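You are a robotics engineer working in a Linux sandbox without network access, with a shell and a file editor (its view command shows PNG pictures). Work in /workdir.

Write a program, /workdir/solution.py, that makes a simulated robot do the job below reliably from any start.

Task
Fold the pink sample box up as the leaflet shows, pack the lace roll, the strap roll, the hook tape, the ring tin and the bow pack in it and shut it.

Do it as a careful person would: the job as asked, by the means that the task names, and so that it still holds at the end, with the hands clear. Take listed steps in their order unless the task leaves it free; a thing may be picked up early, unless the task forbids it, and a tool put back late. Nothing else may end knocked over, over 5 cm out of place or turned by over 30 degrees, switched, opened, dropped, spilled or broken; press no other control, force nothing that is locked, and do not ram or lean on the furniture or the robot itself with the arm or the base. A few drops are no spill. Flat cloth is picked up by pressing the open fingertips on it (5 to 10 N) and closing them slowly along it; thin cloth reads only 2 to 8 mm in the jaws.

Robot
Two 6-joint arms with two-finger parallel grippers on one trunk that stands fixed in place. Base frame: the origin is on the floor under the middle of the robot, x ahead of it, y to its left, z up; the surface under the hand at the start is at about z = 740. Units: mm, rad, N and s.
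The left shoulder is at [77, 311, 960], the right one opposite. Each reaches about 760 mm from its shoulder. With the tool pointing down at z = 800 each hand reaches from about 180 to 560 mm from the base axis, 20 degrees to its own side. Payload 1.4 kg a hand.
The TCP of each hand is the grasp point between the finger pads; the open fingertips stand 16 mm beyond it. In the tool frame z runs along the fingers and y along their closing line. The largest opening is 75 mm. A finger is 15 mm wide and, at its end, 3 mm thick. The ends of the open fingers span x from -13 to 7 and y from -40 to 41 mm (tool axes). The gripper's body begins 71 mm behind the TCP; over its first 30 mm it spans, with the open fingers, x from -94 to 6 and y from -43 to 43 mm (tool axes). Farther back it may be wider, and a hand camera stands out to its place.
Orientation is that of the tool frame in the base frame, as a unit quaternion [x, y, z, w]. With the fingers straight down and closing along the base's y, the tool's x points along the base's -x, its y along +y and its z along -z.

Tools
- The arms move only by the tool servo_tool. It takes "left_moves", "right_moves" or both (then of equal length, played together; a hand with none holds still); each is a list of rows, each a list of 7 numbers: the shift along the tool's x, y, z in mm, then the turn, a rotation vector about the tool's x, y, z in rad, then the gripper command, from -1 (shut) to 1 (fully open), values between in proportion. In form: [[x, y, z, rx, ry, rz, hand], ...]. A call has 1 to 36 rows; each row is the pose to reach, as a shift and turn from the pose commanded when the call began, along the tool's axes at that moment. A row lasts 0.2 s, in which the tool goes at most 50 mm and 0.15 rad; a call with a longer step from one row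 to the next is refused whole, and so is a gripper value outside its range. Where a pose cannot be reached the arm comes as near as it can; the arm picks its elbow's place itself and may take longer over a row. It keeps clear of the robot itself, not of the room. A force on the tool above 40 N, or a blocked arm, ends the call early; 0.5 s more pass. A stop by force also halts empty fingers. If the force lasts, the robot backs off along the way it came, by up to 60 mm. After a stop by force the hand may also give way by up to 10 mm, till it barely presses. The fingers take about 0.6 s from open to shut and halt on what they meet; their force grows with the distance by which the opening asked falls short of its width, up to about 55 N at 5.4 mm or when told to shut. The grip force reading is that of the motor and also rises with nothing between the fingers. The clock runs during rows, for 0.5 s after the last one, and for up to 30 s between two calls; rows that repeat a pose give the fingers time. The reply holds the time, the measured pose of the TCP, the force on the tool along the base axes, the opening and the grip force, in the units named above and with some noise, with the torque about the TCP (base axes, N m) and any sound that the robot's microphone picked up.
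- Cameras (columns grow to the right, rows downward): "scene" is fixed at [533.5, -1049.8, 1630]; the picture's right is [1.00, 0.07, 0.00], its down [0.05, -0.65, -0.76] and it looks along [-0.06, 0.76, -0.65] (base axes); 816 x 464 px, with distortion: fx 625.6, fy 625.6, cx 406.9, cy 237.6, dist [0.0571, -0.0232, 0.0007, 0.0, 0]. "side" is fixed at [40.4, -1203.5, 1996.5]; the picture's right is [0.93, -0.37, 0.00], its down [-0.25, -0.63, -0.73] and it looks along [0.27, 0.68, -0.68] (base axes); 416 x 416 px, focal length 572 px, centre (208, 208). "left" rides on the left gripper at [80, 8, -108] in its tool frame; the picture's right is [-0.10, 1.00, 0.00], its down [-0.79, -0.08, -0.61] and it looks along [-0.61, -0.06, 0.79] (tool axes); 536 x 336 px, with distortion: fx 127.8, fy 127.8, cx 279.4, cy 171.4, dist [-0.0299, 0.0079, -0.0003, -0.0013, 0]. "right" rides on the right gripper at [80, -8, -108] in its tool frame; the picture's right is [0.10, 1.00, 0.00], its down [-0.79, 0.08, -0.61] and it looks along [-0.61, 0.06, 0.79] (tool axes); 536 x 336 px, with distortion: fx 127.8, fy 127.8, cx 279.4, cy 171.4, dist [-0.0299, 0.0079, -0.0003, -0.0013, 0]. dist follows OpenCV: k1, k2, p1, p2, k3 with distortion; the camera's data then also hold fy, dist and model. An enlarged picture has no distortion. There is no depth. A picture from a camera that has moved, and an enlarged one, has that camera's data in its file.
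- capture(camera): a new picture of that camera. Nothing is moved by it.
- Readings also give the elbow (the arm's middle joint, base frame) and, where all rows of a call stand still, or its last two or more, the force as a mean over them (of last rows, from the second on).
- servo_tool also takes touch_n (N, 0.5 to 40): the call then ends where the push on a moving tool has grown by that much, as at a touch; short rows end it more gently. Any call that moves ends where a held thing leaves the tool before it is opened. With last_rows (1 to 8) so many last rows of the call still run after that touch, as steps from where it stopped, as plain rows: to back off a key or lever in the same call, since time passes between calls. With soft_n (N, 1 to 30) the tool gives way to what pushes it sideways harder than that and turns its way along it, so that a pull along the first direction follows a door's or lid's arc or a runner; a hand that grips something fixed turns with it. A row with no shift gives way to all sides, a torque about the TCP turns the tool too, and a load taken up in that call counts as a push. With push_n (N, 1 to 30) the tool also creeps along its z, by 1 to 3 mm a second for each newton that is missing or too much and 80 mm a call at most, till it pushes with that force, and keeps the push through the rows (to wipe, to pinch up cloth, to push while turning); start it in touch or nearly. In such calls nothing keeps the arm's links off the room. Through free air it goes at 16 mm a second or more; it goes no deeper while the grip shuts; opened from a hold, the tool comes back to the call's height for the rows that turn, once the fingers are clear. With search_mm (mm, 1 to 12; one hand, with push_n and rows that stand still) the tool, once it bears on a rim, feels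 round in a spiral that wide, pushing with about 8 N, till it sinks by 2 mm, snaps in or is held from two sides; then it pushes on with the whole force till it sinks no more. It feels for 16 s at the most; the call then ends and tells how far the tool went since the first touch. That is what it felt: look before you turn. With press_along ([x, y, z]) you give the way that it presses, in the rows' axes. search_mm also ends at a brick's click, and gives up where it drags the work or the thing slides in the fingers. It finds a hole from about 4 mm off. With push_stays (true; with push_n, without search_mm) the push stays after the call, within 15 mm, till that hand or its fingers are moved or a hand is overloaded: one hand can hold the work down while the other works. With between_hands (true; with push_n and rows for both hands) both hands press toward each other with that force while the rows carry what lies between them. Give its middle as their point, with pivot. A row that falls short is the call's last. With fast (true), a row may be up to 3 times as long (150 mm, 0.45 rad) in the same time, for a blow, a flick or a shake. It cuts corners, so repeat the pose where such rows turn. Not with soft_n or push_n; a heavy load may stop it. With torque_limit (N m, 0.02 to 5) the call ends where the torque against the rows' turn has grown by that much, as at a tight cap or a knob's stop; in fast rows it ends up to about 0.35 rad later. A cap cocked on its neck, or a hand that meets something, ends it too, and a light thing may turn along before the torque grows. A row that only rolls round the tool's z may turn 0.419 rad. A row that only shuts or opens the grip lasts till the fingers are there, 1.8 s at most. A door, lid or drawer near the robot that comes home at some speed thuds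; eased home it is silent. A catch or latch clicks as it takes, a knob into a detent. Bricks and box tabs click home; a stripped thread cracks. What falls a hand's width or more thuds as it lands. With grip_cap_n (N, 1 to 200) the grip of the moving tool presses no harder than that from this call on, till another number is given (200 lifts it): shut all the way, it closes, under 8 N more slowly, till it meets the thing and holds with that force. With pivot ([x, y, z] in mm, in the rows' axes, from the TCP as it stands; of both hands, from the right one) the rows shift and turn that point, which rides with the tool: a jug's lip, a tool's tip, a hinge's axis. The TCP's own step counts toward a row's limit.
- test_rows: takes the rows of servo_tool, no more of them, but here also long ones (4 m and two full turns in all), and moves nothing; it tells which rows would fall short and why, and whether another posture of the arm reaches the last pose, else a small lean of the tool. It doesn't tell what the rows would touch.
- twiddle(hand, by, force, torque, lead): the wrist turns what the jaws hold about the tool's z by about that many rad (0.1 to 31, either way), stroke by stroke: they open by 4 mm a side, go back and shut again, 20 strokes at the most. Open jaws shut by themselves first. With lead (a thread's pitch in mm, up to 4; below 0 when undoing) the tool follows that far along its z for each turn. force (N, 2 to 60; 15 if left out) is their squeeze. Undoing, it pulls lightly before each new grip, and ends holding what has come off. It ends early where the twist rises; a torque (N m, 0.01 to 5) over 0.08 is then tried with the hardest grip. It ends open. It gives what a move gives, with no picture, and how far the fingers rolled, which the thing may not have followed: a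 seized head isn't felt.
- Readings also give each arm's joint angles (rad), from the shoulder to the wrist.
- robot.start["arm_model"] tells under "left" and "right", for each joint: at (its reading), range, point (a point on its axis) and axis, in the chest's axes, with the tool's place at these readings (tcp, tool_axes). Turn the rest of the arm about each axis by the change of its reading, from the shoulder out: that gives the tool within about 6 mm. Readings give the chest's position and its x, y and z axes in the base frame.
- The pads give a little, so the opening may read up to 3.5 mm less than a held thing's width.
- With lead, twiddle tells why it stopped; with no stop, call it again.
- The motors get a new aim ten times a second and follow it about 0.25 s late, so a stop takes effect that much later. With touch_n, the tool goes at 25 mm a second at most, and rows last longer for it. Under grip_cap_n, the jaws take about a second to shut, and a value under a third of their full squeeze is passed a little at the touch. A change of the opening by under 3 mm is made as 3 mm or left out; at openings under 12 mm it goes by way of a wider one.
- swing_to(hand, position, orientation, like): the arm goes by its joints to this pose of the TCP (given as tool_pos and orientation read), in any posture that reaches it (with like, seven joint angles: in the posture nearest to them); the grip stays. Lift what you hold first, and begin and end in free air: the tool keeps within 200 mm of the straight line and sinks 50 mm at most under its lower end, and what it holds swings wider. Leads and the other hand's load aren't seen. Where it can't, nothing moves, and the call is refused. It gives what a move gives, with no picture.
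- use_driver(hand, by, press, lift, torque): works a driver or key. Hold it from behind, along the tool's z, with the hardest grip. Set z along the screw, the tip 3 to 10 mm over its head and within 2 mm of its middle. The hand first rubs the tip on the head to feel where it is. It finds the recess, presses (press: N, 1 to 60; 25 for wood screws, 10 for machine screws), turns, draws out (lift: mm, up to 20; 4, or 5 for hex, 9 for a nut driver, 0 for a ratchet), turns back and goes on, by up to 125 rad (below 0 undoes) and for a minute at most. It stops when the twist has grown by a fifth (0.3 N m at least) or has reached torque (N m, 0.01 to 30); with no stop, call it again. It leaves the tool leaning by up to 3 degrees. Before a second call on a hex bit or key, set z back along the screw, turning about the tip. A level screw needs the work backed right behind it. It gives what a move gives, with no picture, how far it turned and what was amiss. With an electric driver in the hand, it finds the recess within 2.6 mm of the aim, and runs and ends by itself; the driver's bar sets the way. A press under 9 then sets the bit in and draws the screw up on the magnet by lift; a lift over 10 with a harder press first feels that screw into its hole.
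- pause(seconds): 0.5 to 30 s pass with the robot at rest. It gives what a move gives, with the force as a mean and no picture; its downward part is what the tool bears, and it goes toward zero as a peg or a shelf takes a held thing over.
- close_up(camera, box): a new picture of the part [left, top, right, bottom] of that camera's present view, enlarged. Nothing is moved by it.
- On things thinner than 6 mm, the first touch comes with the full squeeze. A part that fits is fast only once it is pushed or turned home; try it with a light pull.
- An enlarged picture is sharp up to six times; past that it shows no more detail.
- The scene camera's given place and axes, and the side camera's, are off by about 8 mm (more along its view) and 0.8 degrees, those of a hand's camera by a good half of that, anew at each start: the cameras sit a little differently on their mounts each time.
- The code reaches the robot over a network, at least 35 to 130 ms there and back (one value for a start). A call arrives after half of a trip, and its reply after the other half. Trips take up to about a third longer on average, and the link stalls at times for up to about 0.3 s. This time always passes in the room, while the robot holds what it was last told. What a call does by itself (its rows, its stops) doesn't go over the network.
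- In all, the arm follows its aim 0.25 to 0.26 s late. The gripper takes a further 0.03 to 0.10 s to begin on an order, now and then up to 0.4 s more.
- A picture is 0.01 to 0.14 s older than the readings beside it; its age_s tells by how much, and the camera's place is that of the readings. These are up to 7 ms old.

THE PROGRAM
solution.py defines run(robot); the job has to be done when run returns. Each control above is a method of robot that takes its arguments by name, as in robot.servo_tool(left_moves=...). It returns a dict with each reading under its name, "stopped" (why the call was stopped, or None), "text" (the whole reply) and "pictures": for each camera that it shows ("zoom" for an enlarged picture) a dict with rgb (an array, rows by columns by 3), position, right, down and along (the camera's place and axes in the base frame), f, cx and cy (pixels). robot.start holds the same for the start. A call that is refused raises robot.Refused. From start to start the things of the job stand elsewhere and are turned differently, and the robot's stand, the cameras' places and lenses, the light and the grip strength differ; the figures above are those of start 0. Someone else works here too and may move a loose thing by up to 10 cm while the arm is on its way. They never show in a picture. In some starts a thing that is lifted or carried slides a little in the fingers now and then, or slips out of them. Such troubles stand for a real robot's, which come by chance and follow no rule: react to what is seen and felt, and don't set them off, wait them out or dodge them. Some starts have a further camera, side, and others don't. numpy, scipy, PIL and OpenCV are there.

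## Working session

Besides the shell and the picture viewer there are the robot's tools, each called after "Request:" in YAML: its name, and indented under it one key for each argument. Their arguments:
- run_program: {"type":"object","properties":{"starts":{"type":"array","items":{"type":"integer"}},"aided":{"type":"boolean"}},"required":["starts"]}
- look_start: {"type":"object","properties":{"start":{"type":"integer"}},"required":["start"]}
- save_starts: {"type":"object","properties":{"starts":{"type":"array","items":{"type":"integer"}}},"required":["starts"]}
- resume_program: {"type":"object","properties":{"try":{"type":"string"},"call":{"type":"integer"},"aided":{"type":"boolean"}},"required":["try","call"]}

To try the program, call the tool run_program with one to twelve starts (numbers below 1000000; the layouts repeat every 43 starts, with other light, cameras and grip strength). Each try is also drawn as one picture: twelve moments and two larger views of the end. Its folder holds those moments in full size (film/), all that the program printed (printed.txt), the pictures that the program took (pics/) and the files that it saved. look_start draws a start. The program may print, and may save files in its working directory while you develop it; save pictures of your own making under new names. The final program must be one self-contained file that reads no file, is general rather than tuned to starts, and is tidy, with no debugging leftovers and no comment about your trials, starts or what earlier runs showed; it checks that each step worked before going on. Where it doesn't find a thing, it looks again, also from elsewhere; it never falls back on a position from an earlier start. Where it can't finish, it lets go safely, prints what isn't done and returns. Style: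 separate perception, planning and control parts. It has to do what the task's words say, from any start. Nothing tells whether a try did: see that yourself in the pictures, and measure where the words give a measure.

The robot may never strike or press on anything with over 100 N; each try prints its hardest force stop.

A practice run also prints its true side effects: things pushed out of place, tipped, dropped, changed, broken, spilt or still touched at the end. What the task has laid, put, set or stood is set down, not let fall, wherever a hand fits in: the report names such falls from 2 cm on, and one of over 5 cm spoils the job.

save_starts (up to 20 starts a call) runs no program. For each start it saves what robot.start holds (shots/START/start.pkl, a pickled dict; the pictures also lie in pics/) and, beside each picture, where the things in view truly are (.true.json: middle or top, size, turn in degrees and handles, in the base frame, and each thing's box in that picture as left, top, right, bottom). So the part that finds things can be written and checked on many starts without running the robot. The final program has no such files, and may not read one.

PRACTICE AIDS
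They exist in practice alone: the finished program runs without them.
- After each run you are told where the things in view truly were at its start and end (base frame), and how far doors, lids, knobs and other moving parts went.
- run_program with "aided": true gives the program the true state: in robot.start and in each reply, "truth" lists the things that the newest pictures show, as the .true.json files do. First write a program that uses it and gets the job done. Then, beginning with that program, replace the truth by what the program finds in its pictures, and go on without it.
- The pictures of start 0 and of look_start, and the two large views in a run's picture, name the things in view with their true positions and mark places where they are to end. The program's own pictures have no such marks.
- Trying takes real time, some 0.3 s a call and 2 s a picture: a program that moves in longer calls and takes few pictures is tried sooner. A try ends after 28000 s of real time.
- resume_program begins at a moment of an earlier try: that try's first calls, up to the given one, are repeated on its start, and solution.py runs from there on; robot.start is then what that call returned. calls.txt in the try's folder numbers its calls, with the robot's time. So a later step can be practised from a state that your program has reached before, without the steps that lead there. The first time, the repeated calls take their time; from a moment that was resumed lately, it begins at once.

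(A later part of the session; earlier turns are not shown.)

```bash
cd /workdir; for s in 0 1 3 4 5 6 7; do echo "## $s"; grep -E "rolled|seated|click|over |lead|pressed" runs/082_start$s/log.txt | cut -c1-150; done
```

```text
## 0
469/869s      rolled l [-15.  13.   8.] w11.8/30 fw=90 wt=70 iw=106 lfe=90 rfe=90 [390.  33.] 168
476/883s NOTE ['heard: click, click']
479/886s      seated l [-15.  10.  33.] w28.3/0 fw=89 wt=80 iw=99 [399.  29.] 170
521/959s      rolled l [25. 11.  5.] w8.7/37 fw=90 wt=81 iw=100 lfe=90 rfe=90 [402.  27.] 169
531/975s      seated l [22.  9. 32.] w28.2/0 fw=89 wt=80 iw=99 [403.  27.] 169
533/976s      rolled l [23. 16.  8.] w28.2/0 fw=89 wt=80 iw=99 lfe=90 rfe=90 [403.  27.] 169
543/992s      seated l [24. 10. 33.] w28.3/0 fw=89 wt=80 iw=98 [406.  28.] 169
545/993s      rolled l [28. 18.  8.] w28.3/0 fw=89 wt=80 iw=98 lfe=90 rfe=90 [406.  28.] 169
555/1009s      seated l [25. 10. 32.] w27.8/0 fw=89 wt=81 iw=98 [406.  27.] 170
606/1114s      rolled l [26. 11.  6.] w8.7/36 fw=90 wt=85 iw=96 lfe=90 rfe=90 [409.  23.] 169
616/1131s      seated l [24. 10. 33.] w28.2/0 fw=89 wt=83 iw=96 [412.  23.] 169
618/1132s      rolled l [27. 16.  7.] w28.2/0 fw=89 wt=83 iw=96 lfe=90 rfe=90 [412.  23.] 169
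628/1149s      seated l [27. 11. 30.] w28.1/0 fw=89 wt=82 iw=97 [413.  24.] 169
630/1150s      rolled l [30. 18.  8.] w28.1/0 fw=89 wt=82 iw=97 lfe=90 rfe=90 [413.  24.] 169
640/1166s      seated l [29.  9. 32.] w27.9/0 fw=89 wt=82 iw=97 [416.  22.] 169
1053/1887s      over l [27. 49. 98.] w70.0/0 bw=90 lid=67 lf=60 llw=89 rlw=91? [491.  34.] 169
1062/1903s      lead l [28. 47. 97.] w38.4/1 bw=89 lid=70 lf=77 [491.  33.] 169
1067/1909s      lead l [27. 46. 97.] w25.6/2 bw=85 lid=75 lf=109 [491.  34.] 169
1072/1914s      lead l [27. 43. 84.] w25.6/2 bw=86 lid=80 lf=113 [491.  34.] 169
1076/1918s      lead l [27. 41. 74.] w25.6/2 bw=86 lid=84 lf=112 [491.  34.] 169
1082/1928s      pressed False l [27. 49. 72.] w60.1/2 bw=86 lid=81 lf=87 llw=89? rlw=89 [491.  35.] 169
1088/1937s      lead l [28. 50. 98.] w38.5/0 bw=86 lid=79 lf=68 [491.  36.] 168
1093/1943s      lead l [27. 42. 95.] w25.9/2 bw=85 lid=78 lf=95 [491.  34.] 169
1098/1948s      lead l [28. 40. 84.] w25.9/2 bw=86 lid=83 lf=98 [491.  34.] 168
1103/1953s      lead l [28. 36. 68.] w25.9/2 bw=87 lid=88 lf=98 [491.  33.] 168
1108/1961s      pressed True l [31. 37. 43.] w60.0/0 bw=88 lid=94 lf=86 llw=89? rlw=88 [491.  35.] 169
## 1
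578/1057s      rolled l [-17.  14.   9.] w13.2/21 fw=89 wt=70 iw=104 lfe=90 rfe=90 [365. -17.] 178
588/1074s      seated l [-18.  11.  12.] w28.2/0 fw=90 wt=79 iw=100 [357.  -7.] 179
590/1075s      rolled l [-32.  26.  12.] w28.2/0 fw=90 wt=79 iw=100 lfe=90 rfe=90 [357.  -8.] 179
593/1081s NOTE ['heard: click, click']
600/1093s      seated l [-29.   9.  15.] w28.2/0 fw=89 wt=82 iw=96 [357. -17.] 179
643/1167s      rolled l [25. 11.  7.] w8.7/35 fw=90 wt=90 iw=91 lfe=90 rfe=90 [359. -19.] 179
653/1183s      seated l [22. 11. 21.] w28.2/0 fw=89 wt=88 iw=91 [360. -20.] 179
655/1184s      rolled l [25. 16.  9.] w28.2/0 fw=89 wt=88 iw=91 lfe=90 rfe=90 [360. -20.] 179
665/1200s      seated l [25.  9. 23.] w28.2/0 fw=89 wt=88 iw=91 [363. -20.] 179
667/1201s      rolled l [27. 16. 10.] w28.2/0 fw=89 wt=88 iw=91 lfe=90 rfe=90 [363. -20.] 179
677/1217s      seated l [26.  9. 19.] w28.2/0 fw=89 wt=88 iw=92 [364. -20.] 179
753/1357s      rolled l [21. 11.  9.] w8.7/35 fw=90 wt=88 iw=93 lfe=90 rfe=90 [366. -21.] 179
763/1373s      seated l [20. 11. 20.] w28.2/0 fw=89 wt=88 iw=92 [369. -23.] 179
765/1374s      rolled l [24. 17.  9.] w28.2/0 fw=89 wt=88 iw=92 lfe=90 rfe=90 [369. -23.] 179
775/1390s      seated l [23. 10. 13.] w28.2/0 fw=89 wt=87 iw=92 [371. -22.] 179
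777/1391s      rolled l [25. 18. 11.] w28.2/0 fw=89 wt=87 iw=92 lfe=90 rfe=90 [371. -22.] 179
787/1407s      seated l [26.  9. 13.] w28.2/0 fw=89 wt=87 iw=92 [372. -22.] 179
859/1549s      rolled l [27. 11.  7.] w8.7/35 fw=90 wt=87 iw=94 lfe=90 rfe=90 [371.  -0.] 170
869/1565s      seated l [24.  9. 17.] w28.2/0 fw=89 wt=87 iw=92 [375.  -2.] 170
871/1566s      rolled l [25. 17.  9.] w28.2/0 fw=89 wt=87 iw=92 lfe=90 rfe=90 [375.  -2.] 170
881/1582s      seated l [26.  9. 18.] w28.2/0 fw=89 wt=86 iw=93 [377.  -3.] 170
883/1583s      rolled l [28. 16.  9.] w28.2/0 fw=89 wt=86 iw=93 lfe=90 rfe=90 [377.  -3.] 170
893/1599s      seated l [27. 10. 17.] w28.2/0 fw=89 wt=86 iw=93 [378.  -3.] 170
966/1739s      rolled l [25. 10.  7.] w8.7/35 fw=90 wt=86 iw=94 lfe=90 rfe=90 [391.  -9.] 160
976/1756s      seated l [23.  8. 14.] w28.2/0 fw=89 wt=87 iw=92 [395.  -9.] 160
978/1757s      rolled l [28. 17.  8.] w28.2/0 fw=89 wt=87 iw=92 lfe=90 rfe=90 [395.  -9.] 160
988/1773s      seated l [29.  8. 13.] w28.2/0 fw=89 wt=87 iw=92 [397. -10.] 160
990/1774s      rolled l [29. 18.  9.] w28.2/0 fw=89 wt=87 iw=92 lfe=90 rfe=90 [397. -10.] 160
1000/1790s      seated l [26. 10. 17.] w28.2/0 fw=89 wt=87 iw=92 [398. -11.] 161
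1072/1931s      rolled l [24. 10.  9.] w8.7/35 fw=90 wt=87 iw=93 lfe=90 rfe=90 [351.  -6.] 160
1082/1947s      seated l [21.  8. 18.] w28.2/0 fw=89 wt=87 iw=92 [353.  -6.] 160
1084/1947s      rolled l [24. 17.  9.] w28.2/0 fw=89 wt=87 iw=92 lfe=90 rfe=90 [353.  -6.] 160
1094/1963s      seated l [24. 10. 16.] w28.2/0 fw=89 wt=87 iw=92 [354.  -7.] 160
1096/1964s      rolled l [25. 16. 10.] w28.2/0 fw=89 wt=87 iw=92 lfe=90 rfe=90 [354.  -7.] 160
1106/1980s      seated l [24.  9. 15.] w28.2/0 fw=89 wt=87 iw=92 [355.  -8.] 160
1613/2911s      over l [29. 48. 97.] w69.9/0 bw=90 lid=68 lf=48 llw=91 rlw=91? [390.  51.] -177
1623/2928s      lead l [30. 45. 96.] w38.1/1 bw=88 lid=73 lf=77 [390.  49.] -178
1628/2934s      lead l [30. 46. 95.] w27.0/2 bw=85 lid=77 lf=116 [390.  50.] -178
1632/2938s      lead l [30. 42. 86.] w27.0/2 bw=86 lid=80 lf=118 [390.  50.] -178
1634/2940s      lead l [30. 41. 74.] w27.0/2 bw=86 lid=85 lf=118 [390.  50.] -178
1640/2950s      pressed False l [30. 41. 57.] w60.3/1 bw=91 lid=86 lf=39 llw=91? rlw=89 [390.  51.] -178
1645/2958s      lead l [31. 48. 96.] w38.4/1 bw=85 lid=75 lf=79 [390.  51.] -178
1650/2963s      lead l [31. 45. 95.] w25.8/2 bw=85 lid=76 lf=117 [390.  50.] -178
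1654/2968s      lead l [30. 42. 86.] w25.8/1 bw=86 lid=80 lf=119 [390.  50.] -178
1656/2969s      lead l [30. 41. 75.] w25.8/2 bw=86 lid=84 lf=119 [390.  50.] -178
1661/2978s      pressed True l [31. 41. 47.] w60.0/1 bw=89 lid=92 lf=88 llw=91? rlw=89 [389.  55.] -179
## 3
593/1090s      rolled l [ 3. 11. 10.] w8.6/33 fw=90 wt=73 iw=108 lfe=90 rfe=90 [452.   0.] 180
603/1108s      seated l [-1.  9. 39.] w28.3/0 fw=82 wt=57 iw=72 [451.   0.] 180
605/1109s      rolled l [-3. 23. 16.] w28.6/0 fw=87 wt=69 iw=82 lfe=89 rfe=89 [451.  -1.] 180
612/1123s NOTE ['heard: click, click']
615/1127s      seated l [-1.  8. 36.] w28.1/0 fw=90 wt=80 iw=99 [453.  -2.] 180
1204/2268s      over l [32. 48. 95.] w69.7/0 bw=90 lid=67 lf=58 llw=93 rlw=90? [472.  76.] 170
1216/2289s      lead l [32. 46. 96.] w38.2/0 bw=88 lid=73 lf=74 [472.  74.] 170
1221/2295s      lead l [33. 46. 98.] w26.3/2 bw=85 lid=75 lf=107 [473.  75.] 169
1226/2301s      lead l [32. 42. 85.] w26.3/2 bw=86 lid=80 lf=115 [473.  74.] 169
1230/2305s      lead l [32. 40. 73.] w26.3/2 bw=86 lid=85 lf=114 [473.  74.] 169
1235/2314s      pressed True l [31. 41. 45.] w60.3/0 bw=89 lid=93 lf=87 llw=93? rlw=89 [473.  78.] 168
## 4
667/1272s      rolled l [ 3. 11.  9.] w8.8/32 fw=90 wt=73 iw=107 lfe=90 rfe=90 [391.  75.] 171
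677/1288s      seated l [ 2.  9. 33.] w27.9/0 fw=90 wt=77 iw=102 [392.  75.] 172
679/1289s      rolled l [ 5. 17. 10.] w27.9/0 fw=90 wt=77 iw=102 lfe=90 rfe=90 [392.  75.] 172
685/1301s NOTE ['heard: click, click']
689/1306s      seated l [ 5.  9. 29.] w28.2/0 fw=89 wt=80 iw=99 [395.  74.] 172
1243/2255s      over l [25. 48. 98.] w70.0/0 bw=90 lid=66 lf=61 llw=88 rlw=90? [458.  96.] 162
1254/2274s      lead l [26. 45. 97.] w38.8/1 bw=88 lid=72 lf=75 [457.  94.] 162
1259/2280s      lead l [25. 43. 93.] w25.8/2 bw=85 lid=77 lf=109 [457.  95.] 162
1264/2286s      lead l [26. 41. 85.] w25.8/2 bw=86 lid=80 lf=112 [457.  95.] 162
1268/2290s      lead l [25. 37. 73.] w25.8/1 bw=86 lid=85 lf=112 [456.  95.] 163
1273/2299s      pressed True l [25. 39. 47.] w59.8/1 bw=88 lid=93 lf=87 llw=88? rlw=88? [456.  98.] 163
## 5
630/1174s      rolled l [ 1. 11. 11.] w9.6/31 fw=90 wt=70 iw=109 lfe=90 rfe=90 [389.  75.] -180
636/1185s NOTE ['heard: click, click']
640/1190s      seated l [ 0.  8. 18.] w28.2/0 fw=89 wt=82 iw=97 [390.  76.] -180
1040/1926s      over l [30. 52. 97.] w70.1/0 bw=91 lid=65 lf=58 llw=91 rlw=89? [503.  70.] 163
1050/1945s      lead l [30. 47. 96.] w38.4/0 bw=88 lid=73 lf=74 [503.  67.] 162
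1055/1950s      lead l [29. 45. 94.] w27.2/2 bw=85 lid=76 lf=107 [504.  67.] 162
1060/1956s      lead l [30. 42. 85.] w27.2/2 bw=86 lid=80 lf=112 [504.  66.] 161
1065/1961s      lead l [30. 39. 71.] w27.2/2 bw=86 lid=85 lf=112 [504.  66.] 161
1070/1970s      pressed True l [33. 41. 46.] w60.2/0 bw=88 lid=93 lf=87 llw=91? rlw=89 [503.  69.] 162
## 6
508/984s      rolled l [ 2. 12.  9.] w10.3/18 fw=90 wt=70 iw=108 lfe=90 rfe=90 [368.  41.] -180
514/996s NOTE ['heard: click, click']
518/1001s      seated l [-2.  9.  6.] w28.1/0 fw=89 wt=83 iw=96 [368.  44.] -180
1034/1901s      over l [31. 51. 96.] w70.0/0 bw=89 lid=68 lf=59 llw=88 rlw=90? [493.  70.] 170
1044/1919s      lead l [32. 48. 96.] w38.5/1 bw=88 lid=73 lf=77 [493.  69.] 170
1049/1925s      lead l [31. 46. 95.] w25.7/2 bw=85 lid=76 lf=112 [494.  69.] 170
1053/1929s      lead l [31. 44. 86.] w25.7/2 bw=86 lid=80 lf=117 [494.  69.] 170
1057/1934s      lead l [30. 41. 73.] w25.7/2 bw=86 lid=84 lf=116 [494.  69.] 170
1062/1942s      pressed True l [33. 41. 43.] w59.9/0 bw=90 lid=93 lf=87 llw=88? rlw=88 [494.  71.] 169
## 7
529/961s      rolled l [ 0. 12. 11.] w9.6/33 fw=90 wt=70 iw=109 lfe=90 rfe=90 [369.  66.] 170
539/978s      seated l [ 0. 14. 20.] w27.7/0 fw=87 wt=68 iw=83 [371.  73.] 171
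541/978s      rolled l [ 0. 25. 15.] w27.7/0 fw=87 wt=70 iw=83 lfe=89 rfe=89 [371.  74.] 170
548/992s NOTE ['heard: click, click']
551/995s      seated l [ 0.  8. 15.] w28.1/0 fw=90 wt=80 iw=99 [369.  72.] 170
1006/1813s      over l [-31.  51.  96.] w70.0/0 bw=91 lid=66 lf=64 llw=92? rlw=89 [456. 121.] -177
1019/1835s      lead l [-31.  46.  94.] w38.0/1 bw=88 lid=73 lf=78 [456. 117.] -177
1024/1841s      lead l [-33.  47.  96.] w27.1/1 bw=85 lid=74 lf=109 [456. 119.] -177
1029/1846s      lead l [-33.  42.  86.] w27.1/1 bw=85 lid=78 lf=110 [456. 118.] -177
1031/1848s      lead l [-33.  40.  74.] w27.1/0 bw=86 lid=82 lf=109 [456. 118.] -177
1037/1858s      pressed False l [-32.  50.  74.] w60.7/3 bw=86 lid=81 lf=88 llw=91 rlw=89? [456. 119.] -177
1041/1864s      lead l [-31.  48.  97.] w38.3/0 bw=85 lid=75 lf=72 [456. 119.] -177
1046/1870s      lead l [-30.  45.  94.] w25.7/2 bw=85 lid=76 lf=112 [457. 118.] -177
1051/1875s      lead l [-31.  42.  85.] w25.7/1 bw=86 lid=79 lf=113 [457. 118.] -177
1055/1880s      lead l [-31.  40.  73.] w28.7/0 bw=86 lid=82 lf=110 [457. 118.] -178
1061/1890s      pressed False l [-31.  49.  74.] w60.4/2 bw=86 lid=81 lf=87 llw=90 rlw=89? [457. 119.] -178
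1066/1897s      lead l [-30.  49.  97.] w38.3/0 bw=86 lid=78 lf=68 [457. 119.] -177
1071/1903s      lead l [-30.  41.  93.] w26.7/2 bw=86 lid=79 lf=97 [457. 118.] -178
1076/1909s      lead l [-30.  38.  80.] w26.7/3 bw=86 lid=84 lf=100 [457. 118.] -178
1081/1914s      lead l [-30.  36.  70.] w26.7/2 bw=87 lid=88 lf=100 [458. 118.] -178
1086/1922s      pressed True l [-29.  38.  48.] w59.7/1 bw=88 lid=92 lf=87 llw=90? rlw=89? [458. 119.] -178
```

```bash
cd /workdir && cp -r n w/n_82 2>/dev/null; ls n w | head -80; wc -l n/*
```

```text
n:
a_geom.py
b_model.py
c_see.py
d_control.py
e_moves.py
e_plan.py
f_skills.py
g_job.py

w:
a.png
base.py
blank.png
build.sh
cal0.pkl
cam.py
cam0.py
col.py
draw.py
e1.py
e10.py
e11.py
e12.py
e2.py
e3.py
e4.py
e5.py
e6.py
e7.py
e75.py
e76.py
e77.py
e78.py
e79.py
e8.py
e80.py
e81.py
e82.py
e83.py
e84.py
e85.py
e9.py
ed.py
fit0.py
from_lock.py
hist.py
last.sh
leaf.png
lg.py
m.png
m2.png
maps.py
maps2.py
mk.py
mock.py
mock16.txt
mock8.txt
mocks
mocks.sh
mont.py
n_78
n_82
n_before78
n_before_job
o1.py
o1.txt
o2.py
o2.txt
o3.py
o4.py
o5.py
o6.py
ov.py
peeps.py
practice.py
prim.py
q1.py
q2.py
q3.py
   121 n/a_geom.py
   277 n/b_model.py
   661 n/c_see.py
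   210 n/d_control.py
   442 n/e_moves.py
   321 n/e_plan.py
   458 n/f_skills.py
   306 n/g_job.py
  2796 total
```

```bash
cd /workdir && cat n/g_job.py
```

```text
# ---------------------------------------------------------------------------
# The job
# ---------------------------------------------------------------------------

SIDES = "left", "right"


class Step:
    """A part of the folding: what it needs of the hands, what they do, and the folds that it should leave."""

    TRIES = 6

    def __init__(self, what, need, act, result, lack, slack=0, bearable=2.3, on_table=False, mishaps=()):
        self.what, self.need, self.act, self.result = what, need, act, result
        self.outcomes = [result, *mishaps]
        self.lack, self.slack = lack, slack         # by how many degrees it is not done; how many will do at a pinch
        self.bearable, self.on_table = bearable, on_table
        self.tries, self.passed = 0, False

    def is_due(self, carton):
        """The more often it has been tried, the less is asked; once it has passed, it is due only if it has come well undone."""
        if self.passed:
            return self.lack(carton) > self.slack + 2 + 3 * (self.tries >= self.TRIES)
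        return self.lack(carton) > self.slack * min(1, self.tries / 3) + 3 * (self.tries >= self.TRIES)


def short_of(angle, *names):
    return lambda carton: angle - sum(carton.folds[name] for name in names)


class Job:
    def __init__(self, robot):
        self.rig = Rig(robot)
        self.arms, self.eyes = self.rig.arms, Eyes(self.rig)
        self.room = self.eyes.room
        self.planner = Planner(self.room, self.arms)
        self.skills = Skills(self.rig, self.eyes, self.planner)
        self.doing = "finding the blank and the things"

    @property
    def carton(self):
        return self.eyes.carton

    # -- looking around --

    def overviews(self):
        """Ever longer lists of scans, by both hands and from more and more lookouts."""
        scans = []
        for arm in self.arms:
            self.skills.park(arm)
        for tools in zip(*map(lookouts, self.arms)):
            for arm, tool in zip(self.arms, tools):
                self.skills.go(arm, tool)
                scans.append(self.eyes.scan(arm))
            yield scans

    def survey(self):
        """Find the blank and the room, calibrate both arms on the blank, and find the things."""
        eyes, skills = self.eyes, self.skills
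        for scans in self.overviews():
            for scan in scans[-2:]:
                eyes.sight_blank(scan[0].balance())
            views = [view for scan in scans for view in scan[1:]]
            if len(scans) > 2 and self.carton and eyes.find_room(views):
                break
        else:
            raise Trouble("the blank, the table or the leaflet is not in sight")
        for arm in self.arms:
            skills.park(self.rig.other(arm))
            seen = 0
            for tool in self.planner.sighting_poses(eyes.cameras[arm], self.carton, 11):
                skills.go(arm, tool)
                seen += eyes.sight_blank(eyes.shoot(arm, edge_points(self.carton)))
            if seen < 6:
                raise Trouble("the %s hand's camera does not make out the blank" % arm.side)
        eyes.find_room(views)
        if not eyes.find_things(views):
            self.take_stock()
        for thing in self.room.things:
            if thing.place is None:
                raise Trouble("the %s is not in sight" % thing.name)

    def take_stock(self):
        """Find the box and the loose things anew. A thing that stays hidden is taken to be where it was seen last."""
        eyes, box_found = self.eyes, False
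        for thing in self.room.loose_things:
            thing.seen = False
        for scans in self.overviews():
            box_found = any([eyes.track(scan[0], 9) for scan in scans[-2:]]) or box_found
            views = [view for scan in scans for view in scan[1:]]
            if (eyes.find_things(views, 125) or len(scans) > 4 and eyes.find_things(views)) and box_found:
                return
        if not box_found:
            raise Trouble("the box is not in sight")

    def recover(self, outcomes=()):
        """Let go, and find out how things stand; the folds may be as in one of some outcomes."""
        if any(outcomes):
            self.eyes.expect(self.eyes.outcomes + outcomes, 6)
        for last in (False, False, True):
            self.skills.let_go()
            for arm in self.arms * any(outcomes):
                with contextlib.suppress(Trouble):
                    self.skills.inspect(arm, [name for outcome in outcomes for name in outcome], last)
            try:
                return self.take_stock()
            except Trouble:
                if last:
                    raise

    # -- making room --

    def put_aside(self, thing, sweep):
        for _ in range(3):
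            cost, pick, put = self.planner.grasps(self.carton, thing, free_spots(self.planner, thing, sweep))
            if cost >= UNFIT:
                break
            try:
                return self.skills.transfer(pick, put)
            except Trouble:
                self.recover()
        raise Trouble("the %s cannot be put aside" % thing.name)

    def standing_walls(self):
        return [name for name in ("left side", "right side", "front wall") if self.carton.folds[name] > 60]

    def move_box(self, place):
        """Draw the box to a place, in as many goes as the arms' reach asks for."""
        for _ in range(4):
            if displacement(self.carton.place, place) < 14:
                return
            plans = []
            for share in (1, 0.6, 0.3):
                sweep = self.planner.sweep(self.carton, between(self.carton.place, place, share))[::3]
                need = Clasp.need(self.arms, self.standing_walls(), sweep) if self.standing_walls() else \
                    Need(self.carton, Hold.options(self.arms, [(0, y) for y in (0, 50, 100)], 12, places=[sweep[-1].place]))
                cost, move, _ = self.planner.meet(need)
                plans.append((cost + 3 * (1 - share), move))
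            cost, move = min(plans, key=lambda plan: plan[0])
            if cost >= UNFIT:
                raise Trouble("the box cannot be moved")
            (self.skills.draw if self.standing_walls() else self.skills.drag)(move)

    def arrange(self, steps, fussy):
        """The move and the helper for the first of these steps, after moving the box and the things if need be."""
        step, planner = steps[0], self.planner
        needs = [step.need(self.carton)]
        cost, move, helper = planner.meet(needs[0])
        if cost > step.bearable - fussy or planner.overhang(self.carton.place, step.on_table) > 0:
            carton = self.carton
            for done, later in zip(steps, steps[1:]):
                carton = carton.folded(done.result)
                if later.lack(carton) > 0:
                    needs.append(later.need(carton))
            place, things = planner.best_place(self.carton, needs, step.on_table, bool(self.standing_walls()))
            if place is not None:
                for thing in things:
                    self.put_aside(thing, planner.sweep(self.carton, place))
                self.move_box(place)
                cost, move, helper = planner.meet(step.need(self.carton))
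        if cost >= UNFIT:
            raise Trouble("the hands cannot get at it")
        return [move] if helper is None else [move, helper]

    # -- folding --

    def next_step(self, steps):
        """The first step that is due. That an earlier one has come undone has to be seen twice."""
        for step in steps:
            if step.passed and step.result and step.is_due(self.carton):
                for arm in self.arms:
                    with contextlib.suppress(Trouble):
                        self.skills.inspect(arm, list(step.result), True)
            step.passed = not step.is_due(self.carton)
            if not step.passed:
                return step

    def perform(self, steps):
        """Do steps in their order, each until it is seen to be done."""
        for step in iter(lambda: self.next_step(steps), None):
            self.doing, self.planner.whim = step.what, 0.6 * bool(step.tries)
            if step.tries >= step.TRIES:
                raise Trouble("it does not stay as it should")
            step.tries += 1
            try:
                step.act(*self.arrange(steps[steps.index(step):], 0.5 * min(step.tries - 1, 2)))
            except Trouble as trouble:
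                print("%s: %s; trying again" % (step.what, trouble))
                self.recover(step.outcomes)
        self.planner.whim = 0

    def easiest_first(self, chains):
        """Chains of steps whose order is free, joined into one."""
        return sum(sorted(chains, key=lambda chain: self.planner.meet(chain[0].need(self.carton))[0]), [])

    def raising(self, name, enough, peak, result):
        panels = Straddle(None, name, 1, 0, 0).panels
        return Step("bending up the " + name, lambda carton: Straddle.need(self.arms, carton, name),
                    lambda grip: self.skills.raise_panel(grip, enough, peak),
                    {name: result}, short_of(enough, *panels), 3)

    def standing(self, name, wanted, slack):
        return [self.raising(name, 55, 128, 70),
                Step("creasing the " + name, lambda carton: Overfold.need(self.arms, carton, name),
                     lambda grip: self.skills.crease(grip, wanted), {name: wanted}, short_of(wanted - 2, name), slack)]

    def side_steps(self):
        return self.easiest_first([self.standing(side + " side", 88, 6) for side in SIDES])

    def front_steps(self):
        ears = [[Step("folding in the " + name, functools.partial(Roll.need, self.arms, name=name), self.skills.fold_ear,
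                      {name: 88}, short_of(enough, name), 6)]
                for end, enough in (("front", 76), ("back", 84)) for name in ("left %s ear" % end, "right %s ear" % end)]
        front = "front wall", "wall top", "inner wall"
        return self.easiest_first(ears) + [
            self.raising("wall top", 20, 100, 25),
            Step("locking the front wall", functools.partial(RollOver.need, self.arms), self.skills.lock_front,
                 dict(zip(front, (90, 84, 96))), short_of(255, *front), bearable=2.8,
                 mishaps=[dict(zip(front, folds)) for folds in RollOver.FALLEN])]

    def wing_steps(self):
        flap = "lid flap"
        return self.easiest_first([self.standing(side + " lid wing", 89, 2) for side in SIDES]) + [
            self.raising(flap, 56, peak_for(58), 60),
            Step("easing the lid flap", lambda carton: Clasp.need(self.arms, [flap], [carton, carton.folded({flap: 26})]),
                 self.skills.bend_back, {}, lambda carton: carton.folds[flap] - 67, 8, bearable=4)]

    def lid_steps(self):
        lid = "back wall", "lid"
        return [Step("lifting the lid", functools.partial(WingLift.need, self.arms), self.skills.crease_lid,
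                     {"back wall": 15, "lid": 3}, short_of(12, *lid), 3, on_table=True),
                Step("standing the back wall up", functools.partial(LidPush.need, self.arms, shutting=False), self.skills.stand_lid,
                     {"back wall": 45, "lid": 7}, short_of(36, "back wall"), 8, on_table=True, mishaps=LidPush.RESTS),
                Step("shutting the lid", functools.partial(LidPush.need, self.arms, shutting=True), self.skills.shut_lid,
                     {"back wall": 90, "lid": 90}, lambda carton: short_of(175, *lid)(carton) + 90 * (not self.skills.flap_is_in),
                     on_table=True, mishaps=[{"back wall": 90, "lid": 75}] + LidPush.RESTS)]

    # -- packing --

    def pack(self, thing, bearable):
        """Put a thing into the box, if that costs no more than this; if need be, first where the other hand gets at it."""
        self.doing, planner = "packing the " + thing.name, self.planner
        for attempt in range(5):
            if thing.packed:
                return
            planner.whim = 0.4 * (attempt > 1)
            cost, pick, put = planner.grasps(self.carton, thing, slots(self.carton, thing, self.room.things))
            if cost > bearable:
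                spots = free_spots(planner, thing, [self.carton] * 2, roles(self.arms, self.carton, -Y)[0])
                cost, pick, put = planner.grasps(self.carton, thing, spots)
                if cost > bearable + 1.5 or length(put.place[:3, 3] - thing.place[:3, 3]) < 70:
                    return
            try:
                self.skills.transfer(pick, put)
                thing.packed = lies_inside(self.carton, thing)
            except Trouble as trouble:
                print("%s: %s; trying again" % (self.doing, trouble))
                self.recover()

    def make_way(self):
        """Draw the box aside for one of the things that are left."""
        for thing in self.room.loose_things:
            place = self.planner.place_beside(self.carton, thing)
            if place is not None:
                try:
                    return self.move_box(place)
                except Trouble:
                    self.recover()

    def pack_all(self):
        for bearable in (2.6, 3.2, 4.5, 4.5, 4.5, 8):
            for thing in sorted(self.room.things, key=lambda thing: thing.is_round):        # a block needs more choice of places
                self.pack(thing, bearable)
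            if 4 < bearable < 8:
                self.make_way()
        if self.room.loose_things:
            self.doing = "packing the " + " and the ".join(thing.name for thing in self.room.loose_things)
            raise Trouble("the hands cannot get it into the box")

    def run(self):
        self.survey()
        self.fold_and_pack()

    def fold_and_pack(self):
        steps = []
        for more in (self.side_steps, self.front_steps, self.wing_steps):
            steps += more()
            self.perform(steps)
        lift, stand, shut = self.lid_steps()
        self.perform([lift, stand])
        self.pack_all()
        self.perform([shut])
        for arm in self.arms:
            self.skills.park(arm)


def run(robot):
    job = Job(robot)
    try:
        job.run()
        print("The box is folded, packed and shut.")
    except (Trouble, robot.Refused) as trouble:
        job.skills.let_go()
        print("Not done: %s and what comes after it (%s)." % (job.doing, trouble))
```

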